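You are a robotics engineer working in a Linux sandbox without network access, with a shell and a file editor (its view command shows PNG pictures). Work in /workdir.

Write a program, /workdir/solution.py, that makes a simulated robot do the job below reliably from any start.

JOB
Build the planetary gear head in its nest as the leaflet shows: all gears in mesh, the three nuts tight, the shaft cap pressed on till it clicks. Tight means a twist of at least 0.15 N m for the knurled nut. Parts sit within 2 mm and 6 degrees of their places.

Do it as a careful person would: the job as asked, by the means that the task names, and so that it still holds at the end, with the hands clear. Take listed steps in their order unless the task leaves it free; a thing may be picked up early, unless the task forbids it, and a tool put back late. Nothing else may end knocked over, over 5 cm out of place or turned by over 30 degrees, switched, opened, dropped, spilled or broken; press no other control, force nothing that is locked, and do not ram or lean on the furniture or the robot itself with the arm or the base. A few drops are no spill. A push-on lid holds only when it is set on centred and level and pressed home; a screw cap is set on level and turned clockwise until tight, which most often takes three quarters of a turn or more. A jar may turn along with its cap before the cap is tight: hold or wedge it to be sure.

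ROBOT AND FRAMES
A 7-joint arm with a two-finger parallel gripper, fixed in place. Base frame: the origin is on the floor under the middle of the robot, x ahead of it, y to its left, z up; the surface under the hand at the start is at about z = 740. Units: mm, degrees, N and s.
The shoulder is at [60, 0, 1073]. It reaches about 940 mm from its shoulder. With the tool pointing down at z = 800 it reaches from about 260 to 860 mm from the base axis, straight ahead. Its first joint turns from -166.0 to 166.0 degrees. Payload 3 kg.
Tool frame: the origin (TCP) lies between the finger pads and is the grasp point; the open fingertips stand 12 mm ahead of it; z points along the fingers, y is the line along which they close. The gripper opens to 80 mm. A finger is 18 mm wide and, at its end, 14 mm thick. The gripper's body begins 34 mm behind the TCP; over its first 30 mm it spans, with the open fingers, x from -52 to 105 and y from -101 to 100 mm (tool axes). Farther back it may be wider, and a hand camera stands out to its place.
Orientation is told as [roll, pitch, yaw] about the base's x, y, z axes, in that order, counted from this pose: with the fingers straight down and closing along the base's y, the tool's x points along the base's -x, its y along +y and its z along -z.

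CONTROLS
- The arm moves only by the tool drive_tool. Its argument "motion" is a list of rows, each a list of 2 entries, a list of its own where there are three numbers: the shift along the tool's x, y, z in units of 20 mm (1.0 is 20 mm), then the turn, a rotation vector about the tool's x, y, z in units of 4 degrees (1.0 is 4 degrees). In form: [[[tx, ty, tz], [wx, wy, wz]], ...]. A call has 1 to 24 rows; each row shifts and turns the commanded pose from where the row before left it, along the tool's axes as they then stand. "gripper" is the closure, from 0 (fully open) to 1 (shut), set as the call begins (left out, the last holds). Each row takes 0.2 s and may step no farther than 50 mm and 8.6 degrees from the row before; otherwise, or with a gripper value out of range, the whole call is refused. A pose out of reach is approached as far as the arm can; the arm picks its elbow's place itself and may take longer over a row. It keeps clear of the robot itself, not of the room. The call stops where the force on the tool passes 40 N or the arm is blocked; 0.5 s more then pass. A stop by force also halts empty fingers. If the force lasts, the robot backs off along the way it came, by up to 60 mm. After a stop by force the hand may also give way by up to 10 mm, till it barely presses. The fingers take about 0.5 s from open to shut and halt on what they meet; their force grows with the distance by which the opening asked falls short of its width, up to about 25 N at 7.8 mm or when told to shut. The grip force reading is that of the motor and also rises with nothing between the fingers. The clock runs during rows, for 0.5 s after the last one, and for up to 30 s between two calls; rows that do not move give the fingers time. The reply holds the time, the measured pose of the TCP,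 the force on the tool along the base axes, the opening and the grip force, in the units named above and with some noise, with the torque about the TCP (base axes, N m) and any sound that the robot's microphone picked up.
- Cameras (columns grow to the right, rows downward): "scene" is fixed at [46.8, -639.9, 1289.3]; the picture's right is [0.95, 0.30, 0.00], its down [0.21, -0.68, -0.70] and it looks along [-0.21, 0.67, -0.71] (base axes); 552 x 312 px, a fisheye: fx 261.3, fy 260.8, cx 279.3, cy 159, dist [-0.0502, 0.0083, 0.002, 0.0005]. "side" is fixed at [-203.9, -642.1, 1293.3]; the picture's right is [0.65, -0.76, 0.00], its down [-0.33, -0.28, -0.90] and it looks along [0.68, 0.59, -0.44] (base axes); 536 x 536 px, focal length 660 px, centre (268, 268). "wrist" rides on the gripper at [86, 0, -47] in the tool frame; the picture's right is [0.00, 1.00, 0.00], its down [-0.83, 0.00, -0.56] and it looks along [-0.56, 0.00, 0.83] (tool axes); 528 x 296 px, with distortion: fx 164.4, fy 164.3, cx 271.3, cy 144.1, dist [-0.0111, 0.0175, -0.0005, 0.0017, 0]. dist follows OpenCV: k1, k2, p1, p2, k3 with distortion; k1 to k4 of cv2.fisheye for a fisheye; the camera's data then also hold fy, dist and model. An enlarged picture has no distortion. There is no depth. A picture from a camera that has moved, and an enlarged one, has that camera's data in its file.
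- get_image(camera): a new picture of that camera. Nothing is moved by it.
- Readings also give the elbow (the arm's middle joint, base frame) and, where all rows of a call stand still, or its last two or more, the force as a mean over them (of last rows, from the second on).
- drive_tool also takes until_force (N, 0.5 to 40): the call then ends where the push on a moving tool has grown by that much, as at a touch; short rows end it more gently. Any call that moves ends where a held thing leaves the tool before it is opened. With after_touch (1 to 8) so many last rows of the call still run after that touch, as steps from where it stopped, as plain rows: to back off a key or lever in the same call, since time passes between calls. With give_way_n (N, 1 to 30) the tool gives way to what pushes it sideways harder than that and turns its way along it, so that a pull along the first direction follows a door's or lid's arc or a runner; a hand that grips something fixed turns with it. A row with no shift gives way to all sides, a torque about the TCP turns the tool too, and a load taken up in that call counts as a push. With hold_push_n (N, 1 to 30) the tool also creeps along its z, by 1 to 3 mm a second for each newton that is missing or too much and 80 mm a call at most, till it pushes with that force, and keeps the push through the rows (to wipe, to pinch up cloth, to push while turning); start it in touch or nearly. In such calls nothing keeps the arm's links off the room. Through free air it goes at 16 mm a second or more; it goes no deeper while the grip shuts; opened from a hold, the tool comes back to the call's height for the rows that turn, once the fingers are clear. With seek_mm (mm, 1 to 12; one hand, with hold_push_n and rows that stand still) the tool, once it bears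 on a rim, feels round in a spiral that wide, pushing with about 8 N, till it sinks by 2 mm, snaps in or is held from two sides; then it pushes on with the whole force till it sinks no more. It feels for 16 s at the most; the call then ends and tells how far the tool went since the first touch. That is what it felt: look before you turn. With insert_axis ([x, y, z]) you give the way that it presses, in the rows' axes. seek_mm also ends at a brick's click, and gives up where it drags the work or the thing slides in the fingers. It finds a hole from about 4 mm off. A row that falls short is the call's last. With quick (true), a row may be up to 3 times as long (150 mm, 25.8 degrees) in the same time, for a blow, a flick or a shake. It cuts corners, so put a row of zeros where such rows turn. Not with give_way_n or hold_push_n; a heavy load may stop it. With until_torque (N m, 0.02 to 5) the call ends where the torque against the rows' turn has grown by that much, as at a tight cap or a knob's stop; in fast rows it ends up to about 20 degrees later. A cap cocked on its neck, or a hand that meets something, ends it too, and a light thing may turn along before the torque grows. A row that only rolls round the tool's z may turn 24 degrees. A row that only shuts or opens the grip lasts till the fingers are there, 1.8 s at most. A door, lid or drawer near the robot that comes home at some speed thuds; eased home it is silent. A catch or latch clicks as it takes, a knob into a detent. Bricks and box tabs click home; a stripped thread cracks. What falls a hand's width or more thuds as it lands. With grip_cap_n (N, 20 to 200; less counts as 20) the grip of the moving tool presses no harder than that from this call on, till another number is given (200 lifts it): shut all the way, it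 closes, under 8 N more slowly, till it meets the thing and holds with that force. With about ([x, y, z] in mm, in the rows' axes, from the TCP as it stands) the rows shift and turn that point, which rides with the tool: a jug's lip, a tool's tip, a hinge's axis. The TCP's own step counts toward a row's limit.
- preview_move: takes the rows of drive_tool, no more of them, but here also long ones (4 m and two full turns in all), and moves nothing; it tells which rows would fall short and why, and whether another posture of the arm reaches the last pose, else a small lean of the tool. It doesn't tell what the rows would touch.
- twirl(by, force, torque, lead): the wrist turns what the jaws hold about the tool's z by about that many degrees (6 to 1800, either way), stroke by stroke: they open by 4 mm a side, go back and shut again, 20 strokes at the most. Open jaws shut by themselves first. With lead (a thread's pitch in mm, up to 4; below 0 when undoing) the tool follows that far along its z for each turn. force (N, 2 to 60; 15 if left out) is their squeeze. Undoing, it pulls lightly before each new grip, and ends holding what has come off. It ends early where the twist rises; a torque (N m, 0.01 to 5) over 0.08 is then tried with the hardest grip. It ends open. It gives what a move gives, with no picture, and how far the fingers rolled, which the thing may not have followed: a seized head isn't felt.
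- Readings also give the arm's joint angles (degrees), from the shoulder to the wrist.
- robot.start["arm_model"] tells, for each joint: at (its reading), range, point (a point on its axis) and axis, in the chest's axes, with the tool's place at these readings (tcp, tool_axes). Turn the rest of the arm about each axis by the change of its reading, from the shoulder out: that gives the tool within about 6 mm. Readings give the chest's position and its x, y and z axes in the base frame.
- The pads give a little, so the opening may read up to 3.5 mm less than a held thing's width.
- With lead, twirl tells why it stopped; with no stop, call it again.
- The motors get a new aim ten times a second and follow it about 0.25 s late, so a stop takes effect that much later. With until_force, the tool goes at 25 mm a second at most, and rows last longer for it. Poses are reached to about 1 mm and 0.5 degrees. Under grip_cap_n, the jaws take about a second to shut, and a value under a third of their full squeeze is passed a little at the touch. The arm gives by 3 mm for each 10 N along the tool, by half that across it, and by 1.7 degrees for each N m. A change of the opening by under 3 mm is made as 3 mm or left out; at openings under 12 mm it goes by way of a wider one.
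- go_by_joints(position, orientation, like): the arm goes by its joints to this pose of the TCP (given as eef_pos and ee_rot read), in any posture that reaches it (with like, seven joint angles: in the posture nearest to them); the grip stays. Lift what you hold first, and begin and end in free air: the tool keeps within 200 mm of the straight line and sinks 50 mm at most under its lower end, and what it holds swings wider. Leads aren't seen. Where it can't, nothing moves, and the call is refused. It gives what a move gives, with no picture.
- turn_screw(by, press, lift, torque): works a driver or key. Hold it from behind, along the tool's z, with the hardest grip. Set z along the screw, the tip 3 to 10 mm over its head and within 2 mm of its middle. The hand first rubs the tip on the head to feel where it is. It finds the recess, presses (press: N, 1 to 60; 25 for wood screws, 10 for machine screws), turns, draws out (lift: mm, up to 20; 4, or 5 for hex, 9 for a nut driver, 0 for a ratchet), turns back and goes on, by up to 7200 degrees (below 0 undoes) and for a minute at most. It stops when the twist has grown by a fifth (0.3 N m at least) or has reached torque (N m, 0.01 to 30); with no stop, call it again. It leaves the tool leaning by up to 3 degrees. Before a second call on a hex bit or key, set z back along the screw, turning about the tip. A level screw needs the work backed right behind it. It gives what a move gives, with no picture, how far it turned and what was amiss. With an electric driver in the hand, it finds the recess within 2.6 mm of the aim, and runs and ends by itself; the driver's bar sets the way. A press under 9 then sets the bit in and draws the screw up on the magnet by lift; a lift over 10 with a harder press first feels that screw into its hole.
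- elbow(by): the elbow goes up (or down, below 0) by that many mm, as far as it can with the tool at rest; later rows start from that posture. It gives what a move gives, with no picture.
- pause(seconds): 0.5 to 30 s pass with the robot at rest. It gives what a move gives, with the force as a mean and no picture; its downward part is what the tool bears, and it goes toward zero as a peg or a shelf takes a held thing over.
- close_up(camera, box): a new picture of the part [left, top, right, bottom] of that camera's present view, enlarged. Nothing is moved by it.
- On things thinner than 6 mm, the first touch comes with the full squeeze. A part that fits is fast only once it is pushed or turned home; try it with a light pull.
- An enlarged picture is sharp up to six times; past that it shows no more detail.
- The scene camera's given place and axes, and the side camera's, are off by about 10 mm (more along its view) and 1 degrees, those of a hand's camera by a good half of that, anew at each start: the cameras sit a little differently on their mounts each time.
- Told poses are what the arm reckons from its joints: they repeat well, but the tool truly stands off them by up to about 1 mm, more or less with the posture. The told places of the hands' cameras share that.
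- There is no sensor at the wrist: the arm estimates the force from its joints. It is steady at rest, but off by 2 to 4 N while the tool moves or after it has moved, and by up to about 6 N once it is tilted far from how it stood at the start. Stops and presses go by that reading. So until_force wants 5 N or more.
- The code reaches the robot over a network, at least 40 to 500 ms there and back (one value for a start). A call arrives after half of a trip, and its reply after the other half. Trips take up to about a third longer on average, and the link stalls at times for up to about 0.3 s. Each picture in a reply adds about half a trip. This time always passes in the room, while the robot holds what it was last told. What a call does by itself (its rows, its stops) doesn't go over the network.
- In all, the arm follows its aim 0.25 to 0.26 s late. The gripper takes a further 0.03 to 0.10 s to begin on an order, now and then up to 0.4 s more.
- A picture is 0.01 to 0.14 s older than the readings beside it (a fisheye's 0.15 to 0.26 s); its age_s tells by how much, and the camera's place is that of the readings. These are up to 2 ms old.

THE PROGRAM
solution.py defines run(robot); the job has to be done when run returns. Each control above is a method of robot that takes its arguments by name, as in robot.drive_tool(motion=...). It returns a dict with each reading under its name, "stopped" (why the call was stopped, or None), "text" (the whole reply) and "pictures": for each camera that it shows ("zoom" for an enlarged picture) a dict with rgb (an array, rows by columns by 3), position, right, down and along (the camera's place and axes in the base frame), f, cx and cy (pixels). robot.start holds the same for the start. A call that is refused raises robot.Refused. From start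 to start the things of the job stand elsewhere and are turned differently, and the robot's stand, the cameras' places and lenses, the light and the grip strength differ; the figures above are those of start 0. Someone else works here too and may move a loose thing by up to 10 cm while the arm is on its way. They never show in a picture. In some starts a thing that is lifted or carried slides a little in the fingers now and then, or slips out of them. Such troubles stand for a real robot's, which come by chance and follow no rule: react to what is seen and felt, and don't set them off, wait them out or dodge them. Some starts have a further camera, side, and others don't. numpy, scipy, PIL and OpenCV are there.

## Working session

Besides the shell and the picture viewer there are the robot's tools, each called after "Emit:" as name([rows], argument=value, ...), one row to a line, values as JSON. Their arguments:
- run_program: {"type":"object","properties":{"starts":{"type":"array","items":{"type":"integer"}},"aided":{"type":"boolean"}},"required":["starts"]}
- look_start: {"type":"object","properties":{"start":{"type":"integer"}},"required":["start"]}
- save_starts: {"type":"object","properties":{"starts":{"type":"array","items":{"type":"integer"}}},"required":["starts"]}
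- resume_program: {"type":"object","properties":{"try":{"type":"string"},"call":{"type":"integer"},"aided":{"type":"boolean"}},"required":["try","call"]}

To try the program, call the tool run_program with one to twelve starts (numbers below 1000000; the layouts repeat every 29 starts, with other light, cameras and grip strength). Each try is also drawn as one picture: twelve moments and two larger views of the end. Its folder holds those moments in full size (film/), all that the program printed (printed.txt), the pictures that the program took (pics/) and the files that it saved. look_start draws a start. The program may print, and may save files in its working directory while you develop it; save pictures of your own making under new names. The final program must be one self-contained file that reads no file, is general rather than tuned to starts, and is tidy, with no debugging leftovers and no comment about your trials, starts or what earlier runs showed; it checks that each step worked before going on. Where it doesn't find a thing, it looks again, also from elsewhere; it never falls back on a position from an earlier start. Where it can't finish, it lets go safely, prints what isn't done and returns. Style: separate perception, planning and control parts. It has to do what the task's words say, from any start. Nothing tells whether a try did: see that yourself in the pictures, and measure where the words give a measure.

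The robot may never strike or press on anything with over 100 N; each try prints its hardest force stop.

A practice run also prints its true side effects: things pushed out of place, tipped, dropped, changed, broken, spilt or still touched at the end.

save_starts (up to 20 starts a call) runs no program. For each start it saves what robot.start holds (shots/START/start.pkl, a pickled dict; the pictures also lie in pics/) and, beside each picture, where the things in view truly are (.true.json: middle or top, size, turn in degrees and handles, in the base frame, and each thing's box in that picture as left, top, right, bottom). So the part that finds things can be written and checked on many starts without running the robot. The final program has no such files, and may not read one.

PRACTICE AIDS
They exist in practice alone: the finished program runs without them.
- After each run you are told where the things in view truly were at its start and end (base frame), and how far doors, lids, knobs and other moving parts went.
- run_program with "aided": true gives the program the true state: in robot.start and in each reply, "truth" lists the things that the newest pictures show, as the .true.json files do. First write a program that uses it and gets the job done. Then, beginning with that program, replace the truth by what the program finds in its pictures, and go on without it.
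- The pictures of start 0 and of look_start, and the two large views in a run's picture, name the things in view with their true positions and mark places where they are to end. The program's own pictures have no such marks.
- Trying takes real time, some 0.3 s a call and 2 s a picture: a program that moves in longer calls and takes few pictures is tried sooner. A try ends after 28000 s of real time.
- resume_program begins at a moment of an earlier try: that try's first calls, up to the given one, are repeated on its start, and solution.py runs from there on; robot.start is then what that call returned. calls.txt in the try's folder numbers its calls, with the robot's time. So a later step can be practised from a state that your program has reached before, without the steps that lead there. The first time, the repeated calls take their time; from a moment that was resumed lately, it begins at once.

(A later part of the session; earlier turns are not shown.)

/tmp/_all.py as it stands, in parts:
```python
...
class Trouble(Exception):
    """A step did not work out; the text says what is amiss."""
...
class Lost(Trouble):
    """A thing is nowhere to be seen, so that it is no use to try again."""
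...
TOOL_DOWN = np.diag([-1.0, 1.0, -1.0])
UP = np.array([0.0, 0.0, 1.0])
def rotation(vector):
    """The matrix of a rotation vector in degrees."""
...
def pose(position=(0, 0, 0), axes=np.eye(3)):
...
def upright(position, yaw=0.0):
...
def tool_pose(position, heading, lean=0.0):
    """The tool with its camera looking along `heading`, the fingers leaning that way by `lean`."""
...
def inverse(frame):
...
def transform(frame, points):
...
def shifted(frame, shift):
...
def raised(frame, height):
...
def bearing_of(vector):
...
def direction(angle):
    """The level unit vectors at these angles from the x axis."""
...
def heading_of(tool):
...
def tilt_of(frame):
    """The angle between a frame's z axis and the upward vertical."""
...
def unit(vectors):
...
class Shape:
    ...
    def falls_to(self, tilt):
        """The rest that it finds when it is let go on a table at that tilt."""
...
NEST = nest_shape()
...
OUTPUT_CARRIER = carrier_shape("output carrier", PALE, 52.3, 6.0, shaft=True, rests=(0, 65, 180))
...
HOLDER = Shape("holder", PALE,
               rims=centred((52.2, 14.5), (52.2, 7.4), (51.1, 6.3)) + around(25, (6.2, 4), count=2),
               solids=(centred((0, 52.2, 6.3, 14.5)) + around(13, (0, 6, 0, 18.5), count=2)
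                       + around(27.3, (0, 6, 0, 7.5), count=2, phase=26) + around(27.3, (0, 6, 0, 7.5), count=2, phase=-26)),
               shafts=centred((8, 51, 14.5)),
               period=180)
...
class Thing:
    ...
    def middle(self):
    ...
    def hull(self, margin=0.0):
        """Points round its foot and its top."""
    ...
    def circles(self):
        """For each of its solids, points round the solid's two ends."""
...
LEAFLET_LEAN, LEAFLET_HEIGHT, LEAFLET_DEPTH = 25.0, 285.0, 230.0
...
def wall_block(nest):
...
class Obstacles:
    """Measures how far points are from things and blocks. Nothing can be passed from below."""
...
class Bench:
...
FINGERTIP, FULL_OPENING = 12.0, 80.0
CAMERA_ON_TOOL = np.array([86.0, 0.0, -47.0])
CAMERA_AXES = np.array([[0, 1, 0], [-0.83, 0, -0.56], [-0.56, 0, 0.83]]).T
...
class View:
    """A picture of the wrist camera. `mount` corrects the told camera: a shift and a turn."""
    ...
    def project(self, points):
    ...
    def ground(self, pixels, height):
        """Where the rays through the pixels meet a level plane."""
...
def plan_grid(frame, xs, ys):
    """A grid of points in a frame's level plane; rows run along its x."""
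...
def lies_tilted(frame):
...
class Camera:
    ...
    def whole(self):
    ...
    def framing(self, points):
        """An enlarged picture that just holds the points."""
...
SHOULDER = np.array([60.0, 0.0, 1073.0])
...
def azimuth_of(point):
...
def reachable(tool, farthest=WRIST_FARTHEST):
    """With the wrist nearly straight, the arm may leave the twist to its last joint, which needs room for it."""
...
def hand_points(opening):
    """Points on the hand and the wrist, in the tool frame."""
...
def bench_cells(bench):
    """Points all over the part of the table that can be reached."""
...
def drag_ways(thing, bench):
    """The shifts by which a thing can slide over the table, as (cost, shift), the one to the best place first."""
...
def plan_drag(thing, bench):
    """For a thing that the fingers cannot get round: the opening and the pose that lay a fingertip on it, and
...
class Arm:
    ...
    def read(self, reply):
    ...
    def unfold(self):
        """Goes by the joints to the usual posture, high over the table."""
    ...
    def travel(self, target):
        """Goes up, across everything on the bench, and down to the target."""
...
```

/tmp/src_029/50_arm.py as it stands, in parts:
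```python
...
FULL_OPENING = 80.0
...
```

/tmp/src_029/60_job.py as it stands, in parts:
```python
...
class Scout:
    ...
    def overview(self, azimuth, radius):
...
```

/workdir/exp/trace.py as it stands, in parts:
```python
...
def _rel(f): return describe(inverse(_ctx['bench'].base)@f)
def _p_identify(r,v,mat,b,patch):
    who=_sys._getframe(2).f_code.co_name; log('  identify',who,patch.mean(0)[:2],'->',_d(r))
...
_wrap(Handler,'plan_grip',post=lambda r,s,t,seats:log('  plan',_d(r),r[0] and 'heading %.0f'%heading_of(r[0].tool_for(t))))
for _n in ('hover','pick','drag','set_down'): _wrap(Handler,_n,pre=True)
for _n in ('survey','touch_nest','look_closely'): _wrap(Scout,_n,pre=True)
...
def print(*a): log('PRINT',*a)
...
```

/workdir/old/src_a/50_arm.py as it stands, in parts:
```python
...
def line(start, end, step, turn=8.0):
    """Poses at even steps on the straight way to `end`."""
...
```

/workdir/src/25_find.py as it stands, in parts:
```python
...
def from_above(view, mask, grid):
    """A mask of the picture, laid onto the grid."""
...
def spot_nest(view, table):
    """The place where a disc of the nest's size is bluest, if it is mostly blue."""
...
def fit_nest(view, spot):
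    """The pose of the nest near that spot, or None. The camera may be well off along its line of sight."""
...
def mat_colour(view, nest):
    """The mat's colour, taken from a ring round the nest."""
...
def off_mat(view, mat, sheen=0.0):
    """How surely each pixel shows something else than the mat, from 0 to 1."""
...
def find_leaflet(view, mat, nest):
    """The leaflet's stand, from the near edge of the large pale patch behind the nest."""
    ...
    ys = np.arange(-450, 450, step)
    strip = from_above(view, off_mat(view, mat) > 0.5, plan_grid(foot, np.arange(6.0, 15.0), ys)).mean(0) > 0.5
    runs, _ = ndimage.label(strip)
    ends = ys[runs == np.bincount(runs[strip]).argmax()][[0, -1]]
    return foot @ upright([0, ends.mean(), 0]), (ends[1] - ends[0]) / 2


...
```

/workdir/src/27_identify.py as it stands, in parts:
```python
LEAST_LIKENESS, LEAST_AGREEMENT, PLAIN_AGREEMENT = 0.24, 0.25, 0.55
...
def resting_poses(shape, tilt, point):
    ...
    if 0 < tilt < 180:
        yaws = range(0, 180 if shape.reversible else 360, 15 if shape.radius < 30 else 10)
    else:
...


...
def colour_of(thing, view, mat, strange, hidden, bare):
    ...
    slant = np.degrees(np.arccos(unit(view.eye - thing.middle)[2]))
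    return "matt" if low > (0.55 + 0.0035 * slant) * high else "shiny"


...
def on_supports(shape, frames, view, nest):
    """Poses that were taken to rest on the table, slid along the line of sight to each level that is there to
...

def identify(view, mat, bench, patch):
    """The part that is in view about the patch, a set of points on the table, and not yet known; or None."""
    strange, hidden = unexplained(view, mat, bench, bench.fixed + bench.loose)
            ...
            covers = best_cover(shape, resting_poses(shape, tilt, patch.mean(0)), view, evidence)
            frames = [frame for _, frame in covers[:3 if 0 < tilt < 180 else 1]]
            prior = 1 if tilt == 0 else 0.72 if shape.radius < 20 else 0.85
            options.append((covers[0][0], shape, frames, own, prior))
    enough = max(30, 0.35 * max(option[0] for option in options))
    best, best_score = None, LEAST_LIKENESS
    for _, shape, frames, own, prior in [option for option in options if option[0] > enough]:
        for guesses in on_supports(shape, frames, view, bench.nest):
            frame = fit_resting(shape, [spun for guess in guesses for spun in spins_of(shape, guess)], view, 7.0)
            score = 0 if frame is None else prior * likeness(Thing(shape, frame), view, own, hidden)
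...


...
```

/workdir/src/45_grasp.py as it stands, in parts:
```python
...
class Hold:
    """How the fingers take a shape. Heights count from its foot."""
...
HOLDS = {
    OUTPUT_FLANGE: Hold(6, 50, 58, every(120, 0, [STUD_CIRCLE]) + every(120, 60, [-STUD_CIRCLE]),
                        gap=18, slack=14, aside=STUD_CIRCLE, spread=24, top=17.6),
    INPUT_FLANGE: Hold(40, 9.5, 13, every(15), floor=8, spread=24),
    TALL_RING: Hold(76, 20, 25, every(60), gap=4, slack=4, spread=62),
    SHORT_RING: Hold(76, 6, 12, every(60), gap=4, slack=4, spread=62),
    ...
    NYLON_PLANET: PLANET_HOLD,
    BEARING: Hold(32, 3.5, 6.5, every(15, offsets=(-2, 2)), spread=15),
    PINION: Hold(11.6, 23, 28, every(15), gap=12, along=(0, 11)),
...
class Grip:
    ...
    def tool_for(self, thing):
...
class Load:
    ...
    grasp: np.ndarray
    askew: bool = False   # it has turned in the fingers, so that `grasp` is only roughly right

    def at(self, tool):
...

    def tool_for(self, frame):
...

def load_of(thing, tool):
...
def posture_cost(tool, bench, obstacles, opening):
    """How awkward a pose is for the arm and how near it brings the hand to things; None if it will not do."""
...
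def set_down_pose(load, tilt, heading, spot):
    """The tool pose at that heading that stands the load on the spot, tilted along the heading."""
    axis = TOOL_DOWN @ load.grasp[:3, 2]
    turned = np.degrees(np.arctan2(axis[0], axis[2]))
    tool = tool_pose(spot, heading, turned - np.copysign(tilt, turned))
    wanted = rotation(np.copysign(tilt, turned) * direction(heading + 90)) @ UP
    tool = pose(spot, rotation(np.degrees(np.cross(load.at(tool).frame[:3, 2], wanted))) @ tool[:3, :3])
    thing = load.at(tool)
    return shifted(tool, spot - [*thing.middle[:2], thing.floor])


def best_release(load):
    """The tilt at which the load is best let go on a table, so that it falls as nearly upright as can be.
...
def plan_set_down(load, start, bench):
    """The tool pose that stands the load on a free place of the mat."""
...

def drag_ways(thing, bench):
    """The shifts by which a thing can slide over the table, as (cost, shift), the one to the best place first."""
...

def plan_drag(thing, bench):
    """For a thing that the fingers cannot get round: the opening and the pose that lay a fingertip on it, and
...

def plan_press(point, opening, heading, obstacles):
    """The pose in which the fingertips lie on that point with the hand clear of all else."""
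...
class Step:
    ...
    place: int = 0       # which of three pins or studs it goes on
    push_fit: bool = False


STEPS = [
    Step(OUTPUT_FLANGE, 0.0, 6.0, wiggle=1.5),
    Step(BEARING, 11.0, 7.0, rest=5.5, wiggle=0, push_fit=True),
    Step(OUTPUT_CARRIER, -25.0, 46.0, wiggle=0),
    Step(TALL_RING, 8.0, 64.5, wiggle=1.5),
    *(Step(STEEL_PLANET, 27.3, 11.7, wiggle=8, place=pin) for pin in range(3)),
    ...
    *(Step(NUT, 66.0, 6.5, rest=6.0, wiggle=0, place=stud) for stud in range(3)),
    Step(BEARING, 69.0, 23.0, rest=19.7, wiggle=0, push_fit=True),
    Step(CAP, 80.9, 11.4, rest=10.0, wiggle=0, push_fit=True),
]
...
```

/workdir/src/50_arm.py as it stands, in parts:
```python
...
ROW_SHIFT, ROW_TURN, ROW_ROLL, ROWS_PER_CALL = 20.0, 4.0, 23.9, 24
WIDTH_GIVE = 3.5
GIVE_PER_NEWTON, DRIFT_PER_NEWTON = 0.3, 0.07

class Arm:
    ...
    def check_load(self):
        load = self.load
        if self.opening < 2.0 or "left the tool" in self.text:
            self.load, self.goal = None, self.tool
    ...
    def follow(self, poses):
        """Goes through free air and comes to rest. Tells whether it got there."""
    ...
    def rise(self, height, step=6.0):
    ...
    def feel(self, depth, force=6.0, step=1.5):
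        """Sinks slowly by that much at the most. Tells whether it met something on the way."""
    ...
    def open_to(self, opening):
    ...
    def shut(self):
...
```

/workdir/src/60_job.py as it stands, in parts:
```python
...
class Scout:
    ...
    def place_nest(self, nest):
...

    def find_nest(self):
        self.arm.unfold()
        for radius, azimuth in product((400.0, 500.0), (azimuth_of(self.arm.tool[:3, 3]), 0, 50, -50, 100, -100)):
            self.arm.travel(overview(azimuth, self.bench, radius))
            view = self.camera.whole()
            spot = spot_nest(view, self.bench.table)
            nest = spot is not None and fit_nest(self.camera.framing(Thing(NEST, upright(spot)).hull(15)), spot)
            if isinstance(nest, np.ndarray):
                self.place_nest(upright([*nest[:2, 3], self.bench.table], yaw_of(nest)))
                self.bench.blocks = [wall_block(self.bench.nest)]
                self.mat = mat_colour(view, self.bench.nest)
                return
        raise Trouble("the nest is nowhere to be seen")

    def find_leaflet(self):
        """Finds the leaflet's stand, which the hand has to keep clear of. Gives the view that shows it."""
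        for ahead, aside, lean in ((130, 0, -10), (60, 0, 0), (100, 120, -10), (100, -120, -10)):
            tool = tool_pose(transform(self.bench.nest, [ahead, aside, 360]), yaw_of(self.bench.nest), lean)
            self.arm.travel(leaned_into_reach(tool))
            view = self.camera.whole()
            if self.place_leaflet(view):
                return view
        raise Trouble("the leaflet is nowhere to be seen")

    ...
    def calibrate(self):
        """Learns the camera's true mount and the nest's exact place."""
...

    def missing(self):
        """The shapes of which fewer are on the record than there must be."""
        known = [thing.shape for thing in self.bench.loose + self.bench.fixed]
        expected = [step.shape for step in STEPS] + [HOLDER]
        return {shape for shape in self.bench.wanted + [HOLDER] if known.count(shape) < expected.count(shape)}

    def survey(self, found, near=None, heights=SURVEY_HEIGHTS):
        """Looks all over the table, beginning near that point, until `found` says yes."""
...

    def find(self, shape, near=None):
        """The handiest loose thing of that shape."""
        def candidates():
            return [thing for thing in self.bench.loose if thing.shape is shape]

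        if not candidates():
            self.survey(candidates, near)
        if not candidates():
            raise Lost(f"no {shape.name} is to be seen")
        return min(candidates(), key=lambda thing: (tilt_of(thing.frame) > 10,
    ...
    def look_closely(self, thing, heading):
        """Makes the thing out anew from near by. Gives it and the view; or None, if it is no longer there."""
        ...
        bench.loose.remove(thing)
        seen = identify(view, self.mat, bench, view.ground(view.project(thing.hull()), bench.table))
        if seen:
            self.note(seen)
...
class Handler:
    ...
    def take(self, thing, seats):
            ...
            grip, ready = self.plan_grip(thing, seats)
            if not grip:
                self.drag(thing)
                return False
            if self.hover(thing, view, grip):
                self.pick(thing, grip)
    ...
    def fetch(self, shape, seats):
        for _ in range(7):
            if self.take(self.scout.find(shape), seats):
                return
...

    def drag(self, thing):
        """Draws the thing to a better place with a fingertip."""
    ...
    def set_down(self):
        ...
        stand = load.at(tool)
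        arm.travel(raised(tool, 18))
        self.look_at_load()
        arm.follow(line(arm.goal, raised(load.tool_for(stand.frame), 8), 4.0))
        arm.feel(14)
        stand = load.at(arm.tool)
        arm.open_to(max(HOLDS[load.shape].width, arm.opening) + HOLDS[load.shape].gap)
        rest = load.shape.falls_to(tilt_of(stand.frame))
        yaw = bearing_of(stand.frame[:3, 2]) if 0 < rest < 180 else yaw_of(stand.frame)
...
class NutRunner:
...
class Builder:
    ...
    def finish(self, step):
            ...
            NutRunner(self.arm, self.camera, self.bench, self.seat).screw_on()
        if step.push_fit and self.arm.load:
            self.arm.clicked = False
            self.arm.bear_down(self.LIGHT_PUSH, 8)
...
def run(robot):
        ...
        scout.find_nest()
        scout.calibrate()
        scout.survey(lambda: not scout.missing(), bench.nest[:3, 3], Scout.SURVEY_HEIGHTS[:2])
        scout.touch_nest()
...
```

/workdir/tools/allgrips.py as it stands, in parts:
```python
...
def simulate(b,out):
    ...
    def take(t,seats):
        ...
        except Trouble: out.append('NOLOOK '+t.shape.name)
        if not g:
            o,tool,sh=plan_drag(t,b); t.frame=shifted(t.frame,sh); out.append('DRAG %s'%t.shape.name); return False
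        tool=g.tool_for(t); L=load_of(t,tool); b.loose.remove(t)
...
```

View /workdir/view/a.png

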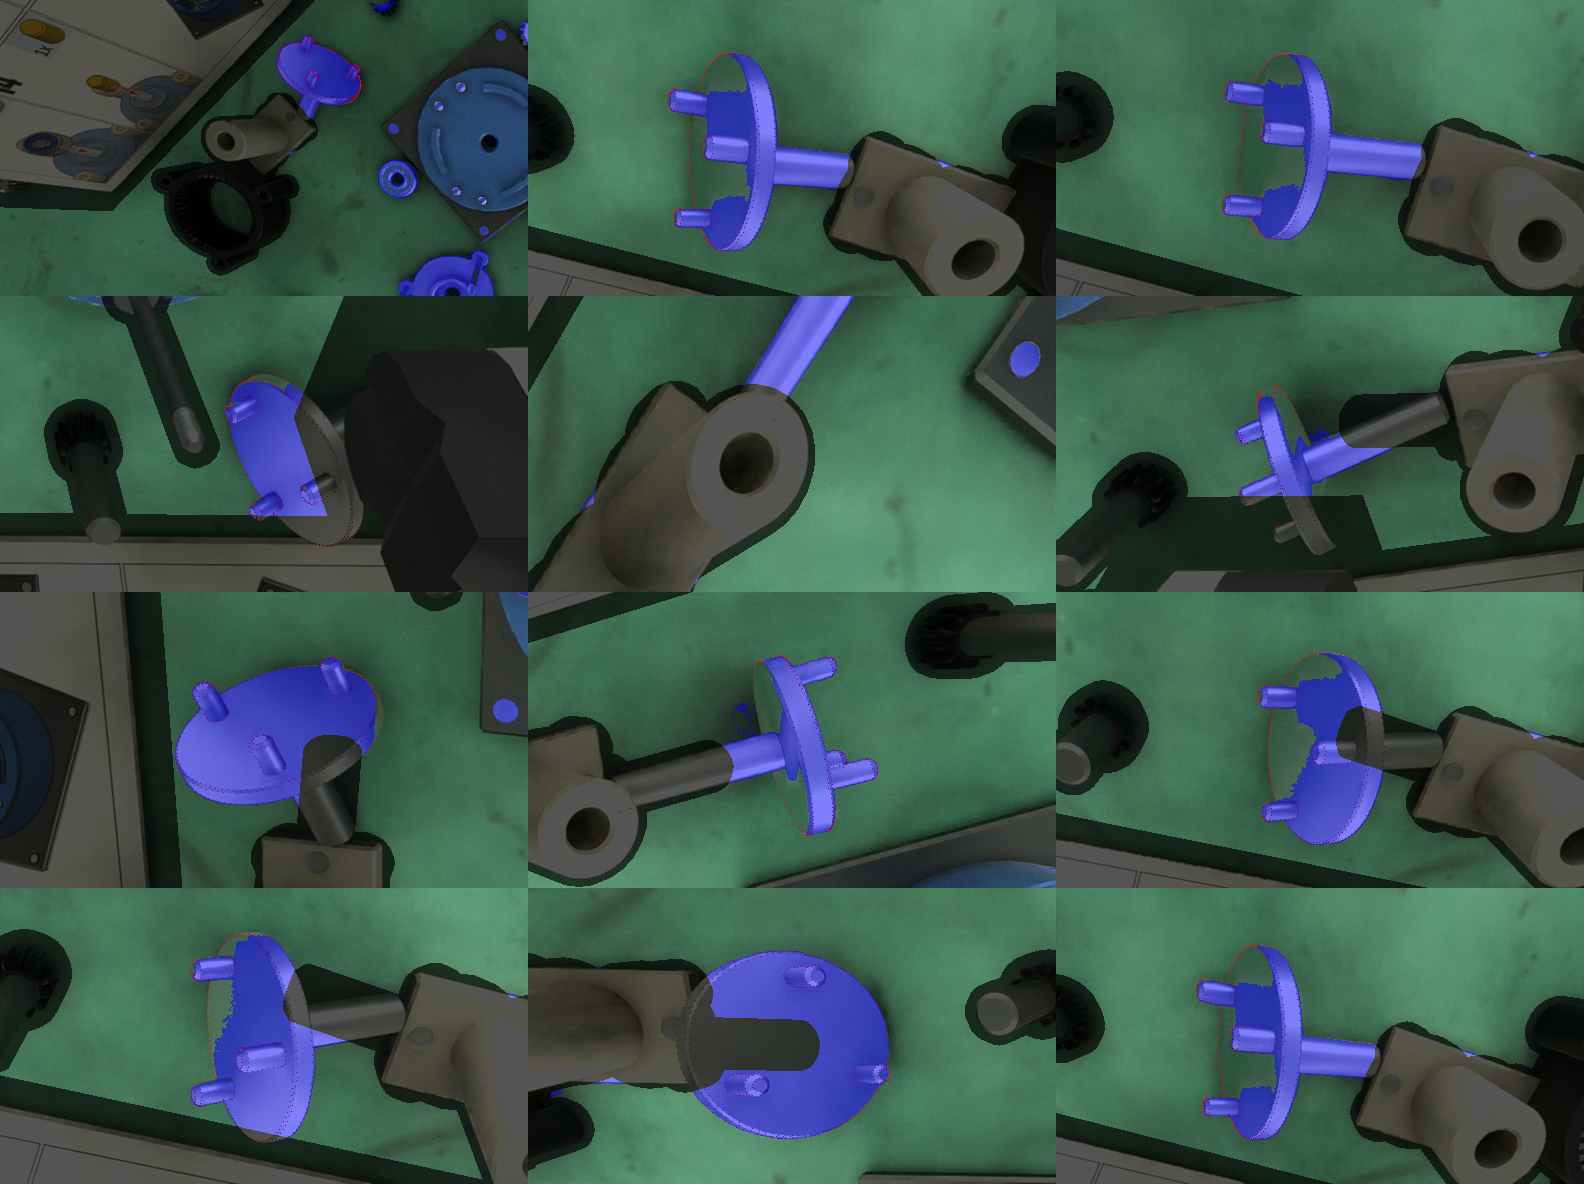

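```bash
cd /workdir; nproc; cat > /tmp/e.py <<'E'
exec(open('/workdir/tools/ed.py').read())
sub('27_identify.py','''15 if shape.radius < 30 else 10)''','''15 if shape.radius + shape.height < 40 else 5)''')
sub('27_identify.py','''covers[:3 if 0 < tilt < 180 else 1]]''','''covers[:max(3, len(covers) // 12) if 0 < tilt < 180 else 1]]''')
sub('27_identify.py','''low > (0.55 + 0.0035 * slant) * high''','''low > np.interp(slant, [0, 12, 45], [0.57, 0.71, 0.76]) * high''')
sub('27_identify.py','''def identify(view, mat, bench, patch):
    """The part that is in view about the patch, a set of points on the table, and not yet known; or None."""''','''def identify(view, mat, bench, patch, expected=None):
    """The part that is in view about the patch, a set of points on the table, and not yet known; or None.
    A thing that is expected there is tried in its own pose too."""''')
sub('27_identify.py','''            options.append((covers[0][0], shape, frames, own, prior))
    enough = max(30, 0.35 * max(option[0] for option in options))
    best, best_score = None, LEAST_LIKENESS
    for _, shape, frames, own, prior in [option for option in options if option[0] > enough]:
        for guesses in on_supports(shape, frames, view, bench.nest):
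''','''            levels = on_supports(shape, frames, view, bench.nest)
            if expected and expected.shape is shape and shape.falls_to(tilt_of(expected.frame)) == tilt:
                levels.append([expected.frame])
            options.append((covers[0][0], shape, levels, own, prior))
    enough = max(30, 0.35 * max(option[0] for option in options))
    best, best_score = None, LEAST_LIKENESS
    for _, shape, levels, own, prior in [option for option in options if option[0] > enough]:
        for guesses in levels:
''')
sub('60_job.py','''view.ground(view.project(thing.hull()), bench.table))
''','''view.ground(view.project(thing.hull()), bench.table), thing)
''')
# the nest: look again from elsewhere
between('60_job.py','    def find_nest(self):','    def find_leaflet(self):','''    def find_nest(self):
        """Looks for the nest from one place after another, until close views bear out what is seen."""
        self.arm.unfold()
        for radius, azimuth in product((400.0, 500.0), (azimuth_of(self.arm.tool[:3, 3]), 0, 50, -50, 100, -100)):
            with suppress(Trouble):
                self.glimpse_nest(overview(azimuth, self.bench, radius))
                self.calibrate()
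                return
        raise Lost("the nest is nowhere to be seen")

    def glimpse_nest(self, tool):
        self.arm.travel(tool)
        self.camera.mount = np.zeros(6)
        view = self.camera.whole()
        spot = spot_nest(view, self.bench.table)
        nest = None if spot is None else fit_nest(self.camera.framing(Thing(NEST, upright(spot)).hull(15)), spot)
        if nest is None:
            raise Trouble("the nest is not in view")
        self.place_nest(nest)
        self.bench.blocks = [wall_block(nest)]
        self.mat = mat_colour(view, nest)

''')
sub('60_job.py','''        scout.calibrate()
''','')
sub('60_job.py','''    def missing(self):
        """The shapes of which fewer are on the record than there must be."""
        known = [thing.shape for thing in self.bench.loose + self.bench.fixed]
        expected = [step.shape for step in STEPS] + [HOLDER]
        return {shape for shape in self.bench.wanted + [HOLDER] if known.count(shape) < expected.count(shape)}
''','''    def surplus(self, shape):
        """How many more of that shape are on the record than there must be."""
        known = [thing.shape for thing in self.bench.loose + self.bench.fixed]
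        return known.count(shape) - ([step.shape for step in STEPS] + [HOLDER]).count(shape)

    def missing(self):
        return {shape for shape in self.bench.wanted + [HOLDER] if self.surplus(shape) < 0}
''')
sub('60_job.py','''    def find(self, shape, near=None):
        """The handiest loose thing of that shape."""
        def candidates():
            return [thing for thing in self.bench.loose if thing.shape is shape]

        if not candidates():
            self.survey(candidates, near)
        if not candidates():
''','''    def review(self, things, found):
        """Takes a closer look at things on the record, as the one that is sought may have been taken for another."""
        for thing in things:
            if not found() and thing in self.bench.loose:
                with suppress(Trouble):
                    self.look_closely(thing, azimuth_of(thing.middle))

    def find(self, shape):
        """The handiest loose thing of that shape."""
        def candidates():
            return [thing for thing in self.bench.loose if thing.shape is shape]

        if not candidates():
            self.review([thing for thing in self.bench.loose if self.surplus(thing.shape) > 0], candidates)
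            self.survey(candidates)
            self.review(list(self.bench.loose), candidates)
        if not candidates():
''')
sub('25_find.py','''    return foot @ upright([0, ends.mean(), 0]), (ends[1] - ends[0]) / 2
''','''    half_width = (ends[1] - ends[0]) / 2
    return (foot @ upright([0, ends.mean(), 0]), half_width) if 150 < half_width < 330 else None
''')
# the first bearing is let go before it is pressed
sub('45_grasp.py','''    push_fit: bool = False
''','''    push_fit: bool = False
    nudge: bool = False  # it is started with a light push before it is let go
''')
sub('45_grasp.py','''rest=19.7, wiggle=0, push_fit=True)''','''rest=19.7, wiggle=0, push_fit=True, nudge=True)''')
sub('45_grasp.py','''rest=10.0, wiggle=0, push_fit=True)''','''rest=10.0, wiggle=0, push_fit=True, nudge=True)''')
sub('45_grasp.py','''BEARING: Hold(32, 3.5, 6.5,''','''BEARING: Hold(32, 4, 7,''')
sub('60_job.py','''        if step.push_fit and self.arm.load:
''','''        if step.nudge and self.arm.load:
''')
sub('/workdir/exp/trace.py','def _p_identify(r,v,mat,b,patch):','def _p_identify(r,v,mat,b,patch,exp=None):')
E
python3 /tmp/e.py; cat > tools/reid.py <<'E'
exec(open('/workdir/tools/dev.py').read())
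from multiprocessing import Pool
def job(d):
    run,s=int(d.split('/')[-1][:3]),int(d.split('start')[-1]); out=[]; n=0; t=0
    for r in records(run,s,['identify']):
        old=r.extra[1]
        if old and tilt_of(old[1])<10 and (r.shot%3 or ALL==0): continue
        n+=1
        if n>25: break
        t0=time.time(); new=identify(r.views[0],r.mat,r.bench,r.extra[0]); t+=time.time()-t0
        a=old and (old[0],round(tilt_of(old[1])/10)); b=new and (new.shape.name,round(tilt_of(new.frame)/10))
        if a!=b or (old and np.linalg.norm(old[1][:3,3]-new.position)>2): out.append('%s %d %s: %s -> %s'%(d[-12:],r.shot,r.extra[0].mean(0)[:2].round(),old and (old[0],describe(old[1])),new and (new.shape.name,describe(new.frame))))
    return out+['%s n=%d %.1fs each'%(d[-12:],n,t/max(n,1))]
ALL=int(sys.argv[2])
with Pool(int(os.cpu_count())) as p:
    for o in p.imap(job,sorted(glob.glob('/workdir/runs/%s_start*'%sys.argv[1]))): print('\n'.join(o),flush=True)
E
OMP_NUM_THREADS=1 timeout 560 python3 tools/reid.py '03[678]' 0
```

```text
2
/036_start64 n=1 3.0s each
/036_start67 n=0 0.0s each
/036_start72 n=1 7.4s each
/036_start77 n=1 0.4s each
s/037_start0 n=1 0.7s each
/037_start21 n=1 0.6s each
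s/037_start3 n=1 3.3s each
/037_start60 n=9 4.3s each
/037_start62 n=6 3.8s each
/037_start63 n=3 1.2s each
/037_start69 n=3 2.6s each
s/037_start7 n=3 2.7s each
038_start100 n=3 4.5s each
038_start102 n=0 0.0s each
038_start104 n=4 2.3s each
038_start107 n=1 0.4s each
038_start110 92 [ 522. -533.]: ('input pinion', '[516.15 -512.49 752.86] yaw -77.8 tilt 97.1') -> ('input pinion', '[518.35 -512.12 753.12] yaw -80.9 tilt 97.2')
038_start110 n=14 0.7s each
038_start115 n=7 2.1s each
/038_start88 n=3 2.6s each
/038_start89 n=5 12.5s each
/038_start91 n=0 0.0s each
/038_start92 n=3 1.1s each
/038_start95 17 [354. 540.]: None -> ('output carrier', '[328.00 555.39 745.03] yaw -179.1 tilt 64.0')
/038_start95 19 [359. 537.]: None -> ('output carrier', '[328.06 555.48 744.78] yaw -179.2 tilt 64.0')
/038_start95 23 [373. 546.]: None -> ('output carrier', '[328.36 555.12 745.03] yaw -179.0 tilt 64.0')
/038_start95 33 [380. 524.]: None -> ('output carrier', '[326.56 555.42 745.73] yaw -178.0 tilt 64.8')
/038_start95 38 [369. 551.]: None -> ('output carrier', '[327.96 555.87 745.12] yaw -178.7 tilt 63.9')
/038_start95 41 [384. 502.]: None -> ('output carrier', '[326.67 556.81 745.68] yaw -178.4 tilt 64.5')
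/038_start95 45 [373. 506.]: None -> ('output carrier', '[326.75 556.87 745.69] yaw 173.3 tilt 64.8')
/038_start95 47 [364. 539.]: None -> ('output carrier', '[328.05 555.42 745.00] yaw -179.0 tilt 63.9')
/038_start95 49 [373. 547.]: None -> ('output carrier', '[327.99 555.49 745.08] yaw -178.8 tilt 63.9')
/038_start95 65 [353. 541.]: None -> ('output carrier', '[328.01 555.22 745.15] yaw -179.3 tilt 63.9')
/038_start95 67 [359. 537.]: None -> ('output carrier', '[328.01 555.48 744.86] yaw -179.2 tilt 64.0')
/038_start95 71 [373. 548.]: ('output carrier', '[329.31 558.23 744.25] yaw -172.8 tilt 63.1') -> ('output carrier', '[327.89 555.11 745.06] yaw -179.0 tilt 64.0')
/038_start95 72 [353. 541.]: None -> ('output carrier', '[328.10 555.46 745.14] yaw -179.2 tilt 63.9')
/038_start95 74 [359. 537.]: None -> ('output carrier', '[328.19 555.51 744.89] yaw -179.4 tilt 63.9')
/038_start95 78 [373. 548.]: ('output carrier', '[329.29 557.05 744.72] yaw -172.3 tilt 63.3') -> ('output carrier', '[328.22 555.08 744.83] yaw -179.0 tilt 63.9')
/038_start95 79 [353. 540.]: None -> ('output carrier', '[327.72 555.24 745.03] yaw -179.2 tilt 63.9')
/038_start95 81 [359. 535.]: None -> ('output carrier', '[328.07 555.59 745.09] yaw -179.3 tilt 64.0')
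/038_start95 85 [374. 548.]: None -> ('output carrier', '[328.31 555.04 744.97] yaw -178.8 tilt 64.0')
/038_start95 95 [380. 523.]: None -> ('output carrier', '[326.67 555.29 745.49] yaw 148.1 tilt 64.7')
/038_start95 100 [370. 551.]: None -> ('output carrier', '[328.22 555.84 745.04] yaw -178.8 tilt 63.9')
/038_start95 n=26 4.7s each
/038_start99 n=0 0.0s each
```

```bash
cd /workdir; cat > /tmp/g.py <<'E'
__name__='x'
exec(open('/workdir/tools/allgrips.py').read())
for k in (8,15,12):
    out=[]
    b=bench_of(best[k][1])
    if k==8:
        for r in records(38,95,['identify']):
            if r.shot==17: new=identify(r.views[0],r.mat,r.bench,r.extra[0]); break
        b.loose=[new if t.shape is OUTPUT_CARRIER else t for t in b.loose]
        print([(round(c,1),s.round()) for c,s in drag_ways(new,b)])
        try: o,tool,sh=plan_drag(new,b); print(o,describe(tool),heading_of(tool),sh)
        except Trouble as e: print(e)
    try: simulate(b,out)
    except Trouble as e: out.append('TROUBLE %s'%e)
    print(k,'; '.join(out),flush=True)
E
python3 /tmp/g.py
```

```text
[(5.8, array([  8., -44.,   0.])), (12.1, array([ 23., -39.,   0.])), (12.2, array([ -8., -44.,   0.])), (21.7, array([ 34., -29.,   0.])), (24.6, array([ 42., -15.,   0.]))]
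0.0 [350.69 537.79 804.86] yaw -90.0 tilt 180.0 90.0 [  7.81 -44.32   0.  ]
8 DRAG bearing; DRAG output carrier; DRAG output carrier; DRAG output carrier; DRAG output carrier; DRAG output carrier; move output carrier(64,lean 0->0); TROUBLE the hand cannot get at the steel planet gear
15 move output carrier(0,lean 0->0); move steel planet gear(0,lean 8->0); TROUBLE the hand cannot get at the knurled nut
12 (no steel planet gear); move nylon planet gear(0,lean 8->0); move nylon planet gear(0,lean 8->0); move knurled nut(0,lean 14->0); move knurled nut(0,lean 18->0)
```

```bash
cd /workdir; cat > tools/planview.py <<'E'
def planview(b,extra=(),sc=0.9):
    im=np.full((int(760*sc),int(1400*sc),3),255,np.uint8); I=inverse(b.nest)
    P=lambda p:np.round((np.array([700,520])-transform(I,p)[...,[1,0]])*sc).astype(np.int32)
    for c in bench_cells(Bench(b.table,b.nest,[],[],[],[])):
        pass
    g=plan_grid(b.nest,np.arange(-230,520,6.),np.arange(-690,690,6.)).reshape(-1,3)
    for k in b.blocks:
        for q in P(g[(g@k.normals.T-k.offsets).max(1)<=0.01]): cv2.circle(im,tuple(q),2,(200,200,200),-1)
    for rad in (510,800,870): cv2.polylines(im,[P(SHOULDER+rad*direction(np.arange(0,360,2)))],True,(180,220,180))
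    for t in b.fixed+b.loose:
        for e in t.circles(): cv2.polylines(im,[cv2.convexHull(P(e.reshape(-1,3)))],True,(0,0,200) if t in b.fixed else (0,0,0))
        cv2.putText(im,t.shape.name[:9],tuple(P(t.middle)+[10,-10]),0,0.35,(200,0,0),1)
    for pts in extra:
        for q in P(pts): cv2.circle(im,tuple(q),1,(255,120,0),-1)
    return im
E
cat > /tmp/g.py <<'E'
__name__='x'
exec(open('/workdir/tools/allgrips.py').read()); exec(open('/workdir/tools/planview.py').read())
b=bench_of(best[8][1])
for r in records(38,95,['identify']):
    if r.shot==17: new=identify(r.views[0],r.mat,r.bench,r.extra[0]); break
b.loose=[new if t.shape is OUTPUT_CARRIER else t for t in b.loose]
a=planview(b); tr=[]
_pd=plan_drag
def plan_drag(t,b):
    print('drag',t.shape.name,t.middle.round(),transform(inverse(b.nest),t.middle).round())
    r=_pd(t,b); tr.append(t.middle+np.linspace(0,1,15)[:,None]*r[2]); return r
out=[]
try: simulate(b,out)
except Trouble as e: print(e)
grid([a,planview(b,tr)],1)
E
python3 /tmp/g.py
```

```text
drag bearing [282. 475. 745.] [25. 86.  5.]
drag output carrier [351. 538. 759.] [118.  82.  19.]
drag output carrier [359. 493. 759.] [92. 45. 19.]
drag output carrier [393. 465. 759.] [96.  0. 19.]
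drag output carrier [427. 436. 759.] [100. -44.  19.]
drag output carrier [472. 436. 759.] [132. -76.  19.]
drag steel planet gear [245. 814. 746.] [238. 352.   6.]
the hand cannot get at the steel planet gear
```

View /workdir/view/a.png

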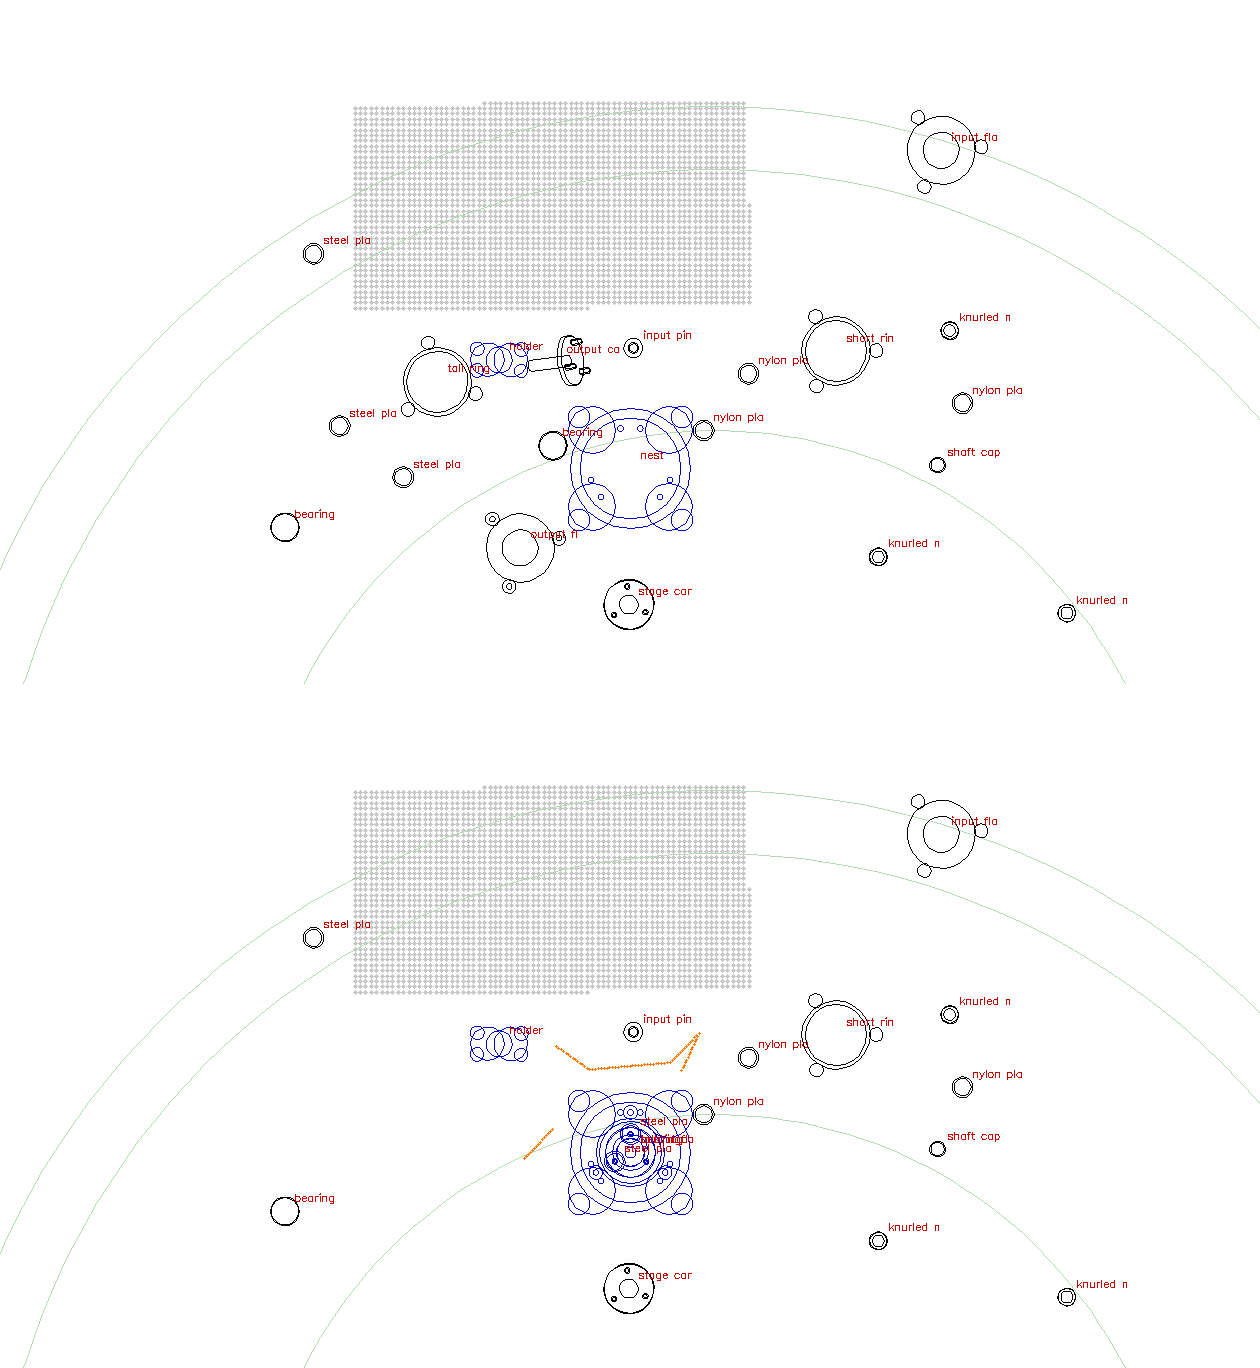

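```bash
cd /workdir; cat > /tmp/e.py <<'E'
exec(open('/workdir/tools/ed.py').read())
sub('25_find.py','''    strip = from_above(view, off_mat(view, mat) > 0.5, plan_grid(foot, np.arange(6.0, 15.0), ys)).mean(0) > 0.5
''','''    face = plan_grid(foot @ pose(axes=rotation([0, LEAFLET_LEAN - 90, 0])), np.arange(14.0, 32.0, 2.0), ys)
    strip = from_above(view, off_mat(view, mat) > 0.5, face).mean(0) > 0.5
''')
between('45_grasp.py','def plan_drag(thing, bench):','def plan_press(','''def fingertip_pose(point, axes, side):
    """The pose with these axes that has a fingertip's lowest part on the point: that of the left or right
    finger of the open hand, or with `side` 0 that of the shut fingers."""
    half_tip = np.array([8.0, 6.0 if side else 13.0])
    tip = [0, side * (FULL_OPENING / 2 + 7)] - half_tip * np.clip(axes[2, :2] / 0.15, -1, 1)
    return pose(point - axes @ [*tip, FINGERTIP], axes)


def plan_drag(thing, bench):
    """For a thing that the fingers cannot get round: the opening and the pose that lay a fingertip on it, and
    the shift that draws it to a better place."""
    hold, obstacles, itself = HOLDS[thing.shape], bench.obstacles(without=thing), Obstacles([thing])
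    stands, azimuth = tilt_of(thing.frame) < 10, azimuth_of(thing.middle)
    height = thing.floor + hold.top if stands and hold.top else thing.top
    leans = sorted(product(range(-40, 31, 5), range(-24, 25, 8)), key=lambda lean: np.hypot(*lean))
    for (outward, aside), (_, shift) in product(leans, drag_ways(thing, bench)[:3]):
        point = [*thing.middle[:2], height] + unit(shift) * (hold.spread / 2 + 7 if stands and hold.spread else 3)
        lean, options = rotation(aside * direction(azimuth) - outward * direction(azimuth + 90)), []
        for heading, side in product(range(0, 360, 15), (0, -1, 1)):
            tool = fingertip_pose(point, lean @ tool_pose(point, azimuth + heading)[:3, :3], side)
            opening = FULL_OPENING * abs(side)
            hand = transform(tool, hand_points(opening))
            if hand[:, 2].min() > bench.table + 3 and reachable(tool) and itself.gap(hand + 3 * UP) > 0:
                costs = [posture_cost(shifted(tool, share * shift), bench, obstacles, opening) for share in (0, 1)]
                if None not in costs:
                    options.append((sum(costs) + abs(side), opening, tool, shift))
        if options:
            return min(options, key=lambda option: option[0])[1:]
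    raise Trouble(f"the hand cannot get at the {thing.shape.name}")


''')
sub('45_grasp.py','''def drag_ways(thing, bench):''','''def plan_rough_grip(thing, bench):
    """For a thing that lies where the hand has no room across it: the opening and the pose that pinch its top
    lengthwise. Or None."""
    points, tips = np.concatenate(thing.circles()).reshape(-1, 3), max(thing.top - 12, thing.floor + 1.5)
    obstacles, options = bench.obstacles(without=thing), []
    for heading in bearing_of(thing.frame[:3, 2]) + np.array([90, 270]):
        level = upright(thing.middle, heading)
        band = transform(inverse(level), points[points[:, 2] > tips - 6])
        ends = band[np.abs(band[:, 0]) < 13, 1]
        tool = tool_pose([*transform(level, [0, (ends.min() + ends.max()) / 2, 0])[:2], tips + FINGERTIP], heading)
        cost = posture_cost(tool, bench, obstacles, round(np.ptp(ends)) + 9)
        if cost is not None and np.ptp(ends) + 9 <= FULL_OPENING:
            options.append((cost, (round(np.ptp(ends)) + 9, tool)))
    return min(options, key=lambda option: option[0], default=(0, None))[1]


def drag_ways(thing, bench):''')
sub('45_grasp.py','''    """The tool pose at that heading that stands the load on the spot, tilted along the heading."""
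    axis = TOOL_DOWN @ load.grasp[:3, 2]
    turned = np.degrees(np.arctan2(axis[0], axis[2]))
    tool = tool_pose(spot, heading, turned - np.copysign(tilt, turned))
    wanted = rotation(np.copysign(tilt, turned) * direction(heading + 90)) @ UP
    tool = pose(spot, rotation(np.degrees(np.cross(load.at(tool).frame[:3, 2], wanted))) @ tool[:3, :3])
    thing = load.at(tool)
''','''    """The tool pose at that heading that stands the load on the spot, tilted along the heading.
    A load that is held askew is put down as it hangs."""
    tool = tool_pose(spot, heading)
    if not load.askew:
        axis = TOOL_DOWN @ load.grasp[:3, 2]
        turned = np.degrees(np.arctan2(axis[0], axis[2]))
        tool = tool_pose(spot, heading, turned - np.copysign(tilt, turned))
        wanted = rotation(np.copysign(tilt, turned) * direction(heading + 90)) @ UP
        tool = pose(spot, rotation(np.degrees(np.cross(load.at(tool).frame[:3, 2], wanted))) @ tool[:3, :3])
    thing = load.at(tool)
''')
sub('45_grasp.py','''    askew: bool = False   # it has turned in the fingers, so that `grasp` is only roughly right''','''    askew: bool = False   # it is not held in its usual way, and `grasp` is only roughly right''')
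sub('60_job.py','''            if not grip:
                self.drag(thing)
                return False
''','''            if not grip:
                self.work_free(thing)
                return False
''')
sub('60_job.py','''        for _ in range(7):
            if self.take(''','''        for _ in range(9):
            if self.take(''')
sub('60_job.py','''    def drag(self, thing):''','''    def work_free(self, thing):
        """Gets a thing away from a place where it cannot be taken in its usual way."""
        arm, rough = self.arm, lies_tilted(thing.frame) and plan_rough_grip(thing, self.bench)
        if not rough:
            self.drag(thing)
            return
        opening, tool = rough
        arm.open_to(opening)
        arm.travel(raised(tool, 18))
        if arm.feel(18, 8.0, 3.0) and arm.tool[2, 3] > tool[2, 3] + 4:
            raise Trouble(f"the fingers met something on their way to the {thing.shape.name}")
        arm.shut()
        if arm.opening < LEAST_OPENING:
            raise Trouble(f"the fingers did not get hold of the {thing.shape.name}")
        self.bench.loose.remove(thing)
        arm.load = replace(load_of(thing, arm.tool), askew=True)
        arm.rise(14, 3.5)
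        self.set_down()

    def drag(self, thing):''')
sub('60_job.py','''        arm.travel(raised(tool, 18))
        self.look_at_load()
        arm.follow(line(arm.goal, raised(load.tool_for(stand.frame), 8), 4.0))
        arm.feel(14)
''','''        arm.travel(raised(tool, 28 if load.askew else 18))
        if not load.askew:
            self.look_at_load()
            arm.follow(line(arm.goal, raised(load.tool_for(stand.frame), 8), 4.0))
        arm.feel(36 if load.askew else 14)
''')
sub('60_job.py','''        arm.open_to(max(HOLDS[load.shape].width, arm.opening) + HOLDS[load.shape].gap)
''','''        arm.open_to(max(HOLDS[load.shape].width * (not load.askew), arm.opening) + HOLDS[load.shape].gap)
''')
sub('50_arm.py','''WIDTH_GIVE = 3.5
''','''WIDTH_GIVE, LEAST_OPENING = 3.5, 2.0
''')
sub('50_arm.py','self.opening < 2.0 or','self.opening < LEAST_OPENING or')
sub('/workdir/exp/trace.py',"('hover','pick','drag','set_down')","('hover','pick','drag','set_down','work_free')")
sub('/workdir/tools/allgrips.py','''        if not g:
            o,tool''','''        rough=not g and lies_tilted(t.frame) and plan_rough_grip(t,b)
        if rough:
            L=replace(load_of(t,rough[1]),askew=True); b.loose.remove(t); b.loose.append(L.at(plan_set_down(L,rough[1],b))); out.append('ROUGH %s %d'%(t.shape.name,rough[0])); return False
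        if not g:
            o,tool''')
E
python3 /tmp/e.py; cat > /tmp/l.py <<'E'
exec(open('/workdir/tools/dev.py').read())
from PIL import Image
import re
W={}
for d in sorted(glob.glob('/workdir/runs/03[6-8]_start*')):
    run,s=int(d.split('/')[-1][:3]),int(d.split('start')[-1])
    r=next(records(run,s,['scan']),None)
    if not r: continue
    old=re.findall(r"leaflet \('(.*?) tilt.*?float64\((.*?)\)",open(d+'/out.txt').read())
    zs=sorted(glob.glob(d+'/pics/*_zoom.png')); f=[x for x in sorted(glob.glob(d+'/pics/*_wrist.png')) if x<zs[1]][-1]
    j=json.load(open(f[:-4]+'.json')); v=View(dict(rgb=np.array(Image.open(f).convert('RGB')),**j),np.eye(4),80,r.mount)
    c=v.told; T=pose(axes=c[:3,:3]@CAMERA_AXES.T); v.tool=shifted(T,c[:3,3]-T[:3,:3]@CAMERA_ON_TOOL)
    x=find_leaflet(v,r.mat,r.bench.nest); print(d[-12:],old[-1],x and (describe(inverse(r.bench.nest)@x[0]),x[1]))
    if x: W[s%29]=x
pickle.dump(W,open('/workdir/tools/leaflets.pkl','wb'))
E
python3 /tmp/l.py
```

```text
/036_start64 ('[264.35 -23.94 0.00] yaw 3.9', '218.0') ('[264.35 -23.94 0.00] yaw 3.9 tilt 0.0', np.float64(212.0))
/036_start67 ('[267.12 -1.00 0.00] yaw 3.3', '219.0') ('[267.12 -1.00 0.00] yaw 3.3 tilt 0.0', np.float64(213.0))
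/036_start72 ('[272.74 -16.92 0.00] yaw -5.5', '217.0') ('[272.64 -17.92 0.00] yaw -5.5 tilt 0.0', np.float64(214.0))
/036_start77 ('[279.24 42.11 0.00] yaw -11.7', '219.0') ('[278.84 40.15 0.00] yaw -11.7 tilt 0.0', np.float64(213.0))
s/037_start0 ('[231.26 7.93 0.00] yaw 7.6', '220.0') ('[231.12 8.92 0.00] yaw 7.6 tilt 0.0', np.float64(213.0))
/037_start21 ('[202.92 113.59 0.00] yaw -4.9', '220.0') ('[202.67 110.60 0.00] yaw -4.9 tilt 0.0', np.float64(213.0))
s/037_start3 ('[271.25 -6.97 0.00] yaw 5.1', '219.0') ('[271.16 -5.98 0.00] yaw 5.1 tilt 0.0', np.float64(212.0))
/037_start60 ('[255.14 -114.90 0.00] yaw -2.4', '219.0') ('[255.26 -111.90 0.00] yaw -2.4 tilt 0.0', np.float64(212.0))
/037_start62 ('[280.80 -7.97 0.00] yaw 5.3', '218.0') ('[280.80 -7.97 0.00] yaw 5.3 tilt 0.0', np.float64(212.0))
/037_start63 ('[269.54 16.64 0.00] yaw 11.9', '221.0') ('[269.33 17.62 0.00] yaw 11.9 tilt 0.0', np.float64(214.0))
/037_start69 ('[278.16 -12.97 0.00] yaw 4.2', '219.0') ('[278.01 -10.97 0.00] yaw 4.2 tilt 0.0', np.float64(213.0))
s/037_start7 ('[247.25 102.80 0.00] yaw -8.7', '220.0') ('[246.65 98.84 0.00] yaw -8.7 tilt 0.0', np.float64(214.0))
038_start100 ('[211.46 -19.00 0.00] yaw -1.0', '219.0') ('[211.46 -19.00 0.00] yaw -1.0 tilt 0.0', np.float64(213.0))
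038_start102 ('[216.68 -22.90 0.00] yaw -5.4', '219.0') ('[216.86 -20.91 0.00] yaw -5.4 tilt 0.0', np.float64(213.0))
038_start104 ('[266.85 -32.70 0.00] yaw -7.7', '219.0') ('[266.85 -32.70 0.00] yaw -7.7 tilt 0.0', np.float64(213.0))
038_start107 ('[280.68 0.00 0.00] yaw -5.6', '218.0') ('[280.58 -1.00 0.00] yaw -5.6 tilt 0.0', np.float64(213.0))
038_start110 ('[274.79 64.69 0.00] yaw 5.6', '219.0') ('[274.89 63.70 0.00] yaw 5.6 tilt 0.0', np.float64(214.0))
038_start115 ('[257.55 23.66 0.00] yaw -9.6', '220.0') ('[257.21 21.69 0.00] yaw -9.6 tilt 0.0', np.float64(214.0))
/038_start88 ('[271.63 -22.93 0.00] yaw 4.3', '219.0') ('[271.55 -21.94 0.00] yaw 4.3 tilt 0.0', np.float64(214.0))
/038_start89 ('[254.54 -114.90 0.00] yaw -2.4', '217.0') ('[254.66 -111.90 0.00] yaw -2.4 tilt 0.0', np.float64(212.0))
/038_start92 ('[271.09 17.62 0.00] yaw 11.8', '218.0') ('[270.88 18.60 0.00] yaw 11.8 tilt 0.0', np.float64(213.0))
/038_start95 ('[177.25 86.99 0.00] yaw 1.0', '221.0') ('[177.30 83.99 0.00] yaw 1.0 tilt 0.0', np.float64(214.0))
/038_start99 ('[275.33 42.00 0.00] yaw -0.5', '220.0') ('[275.33 42.00 0.00] yaw -0.5 tilt 0.0', np.float64(214.0))
```

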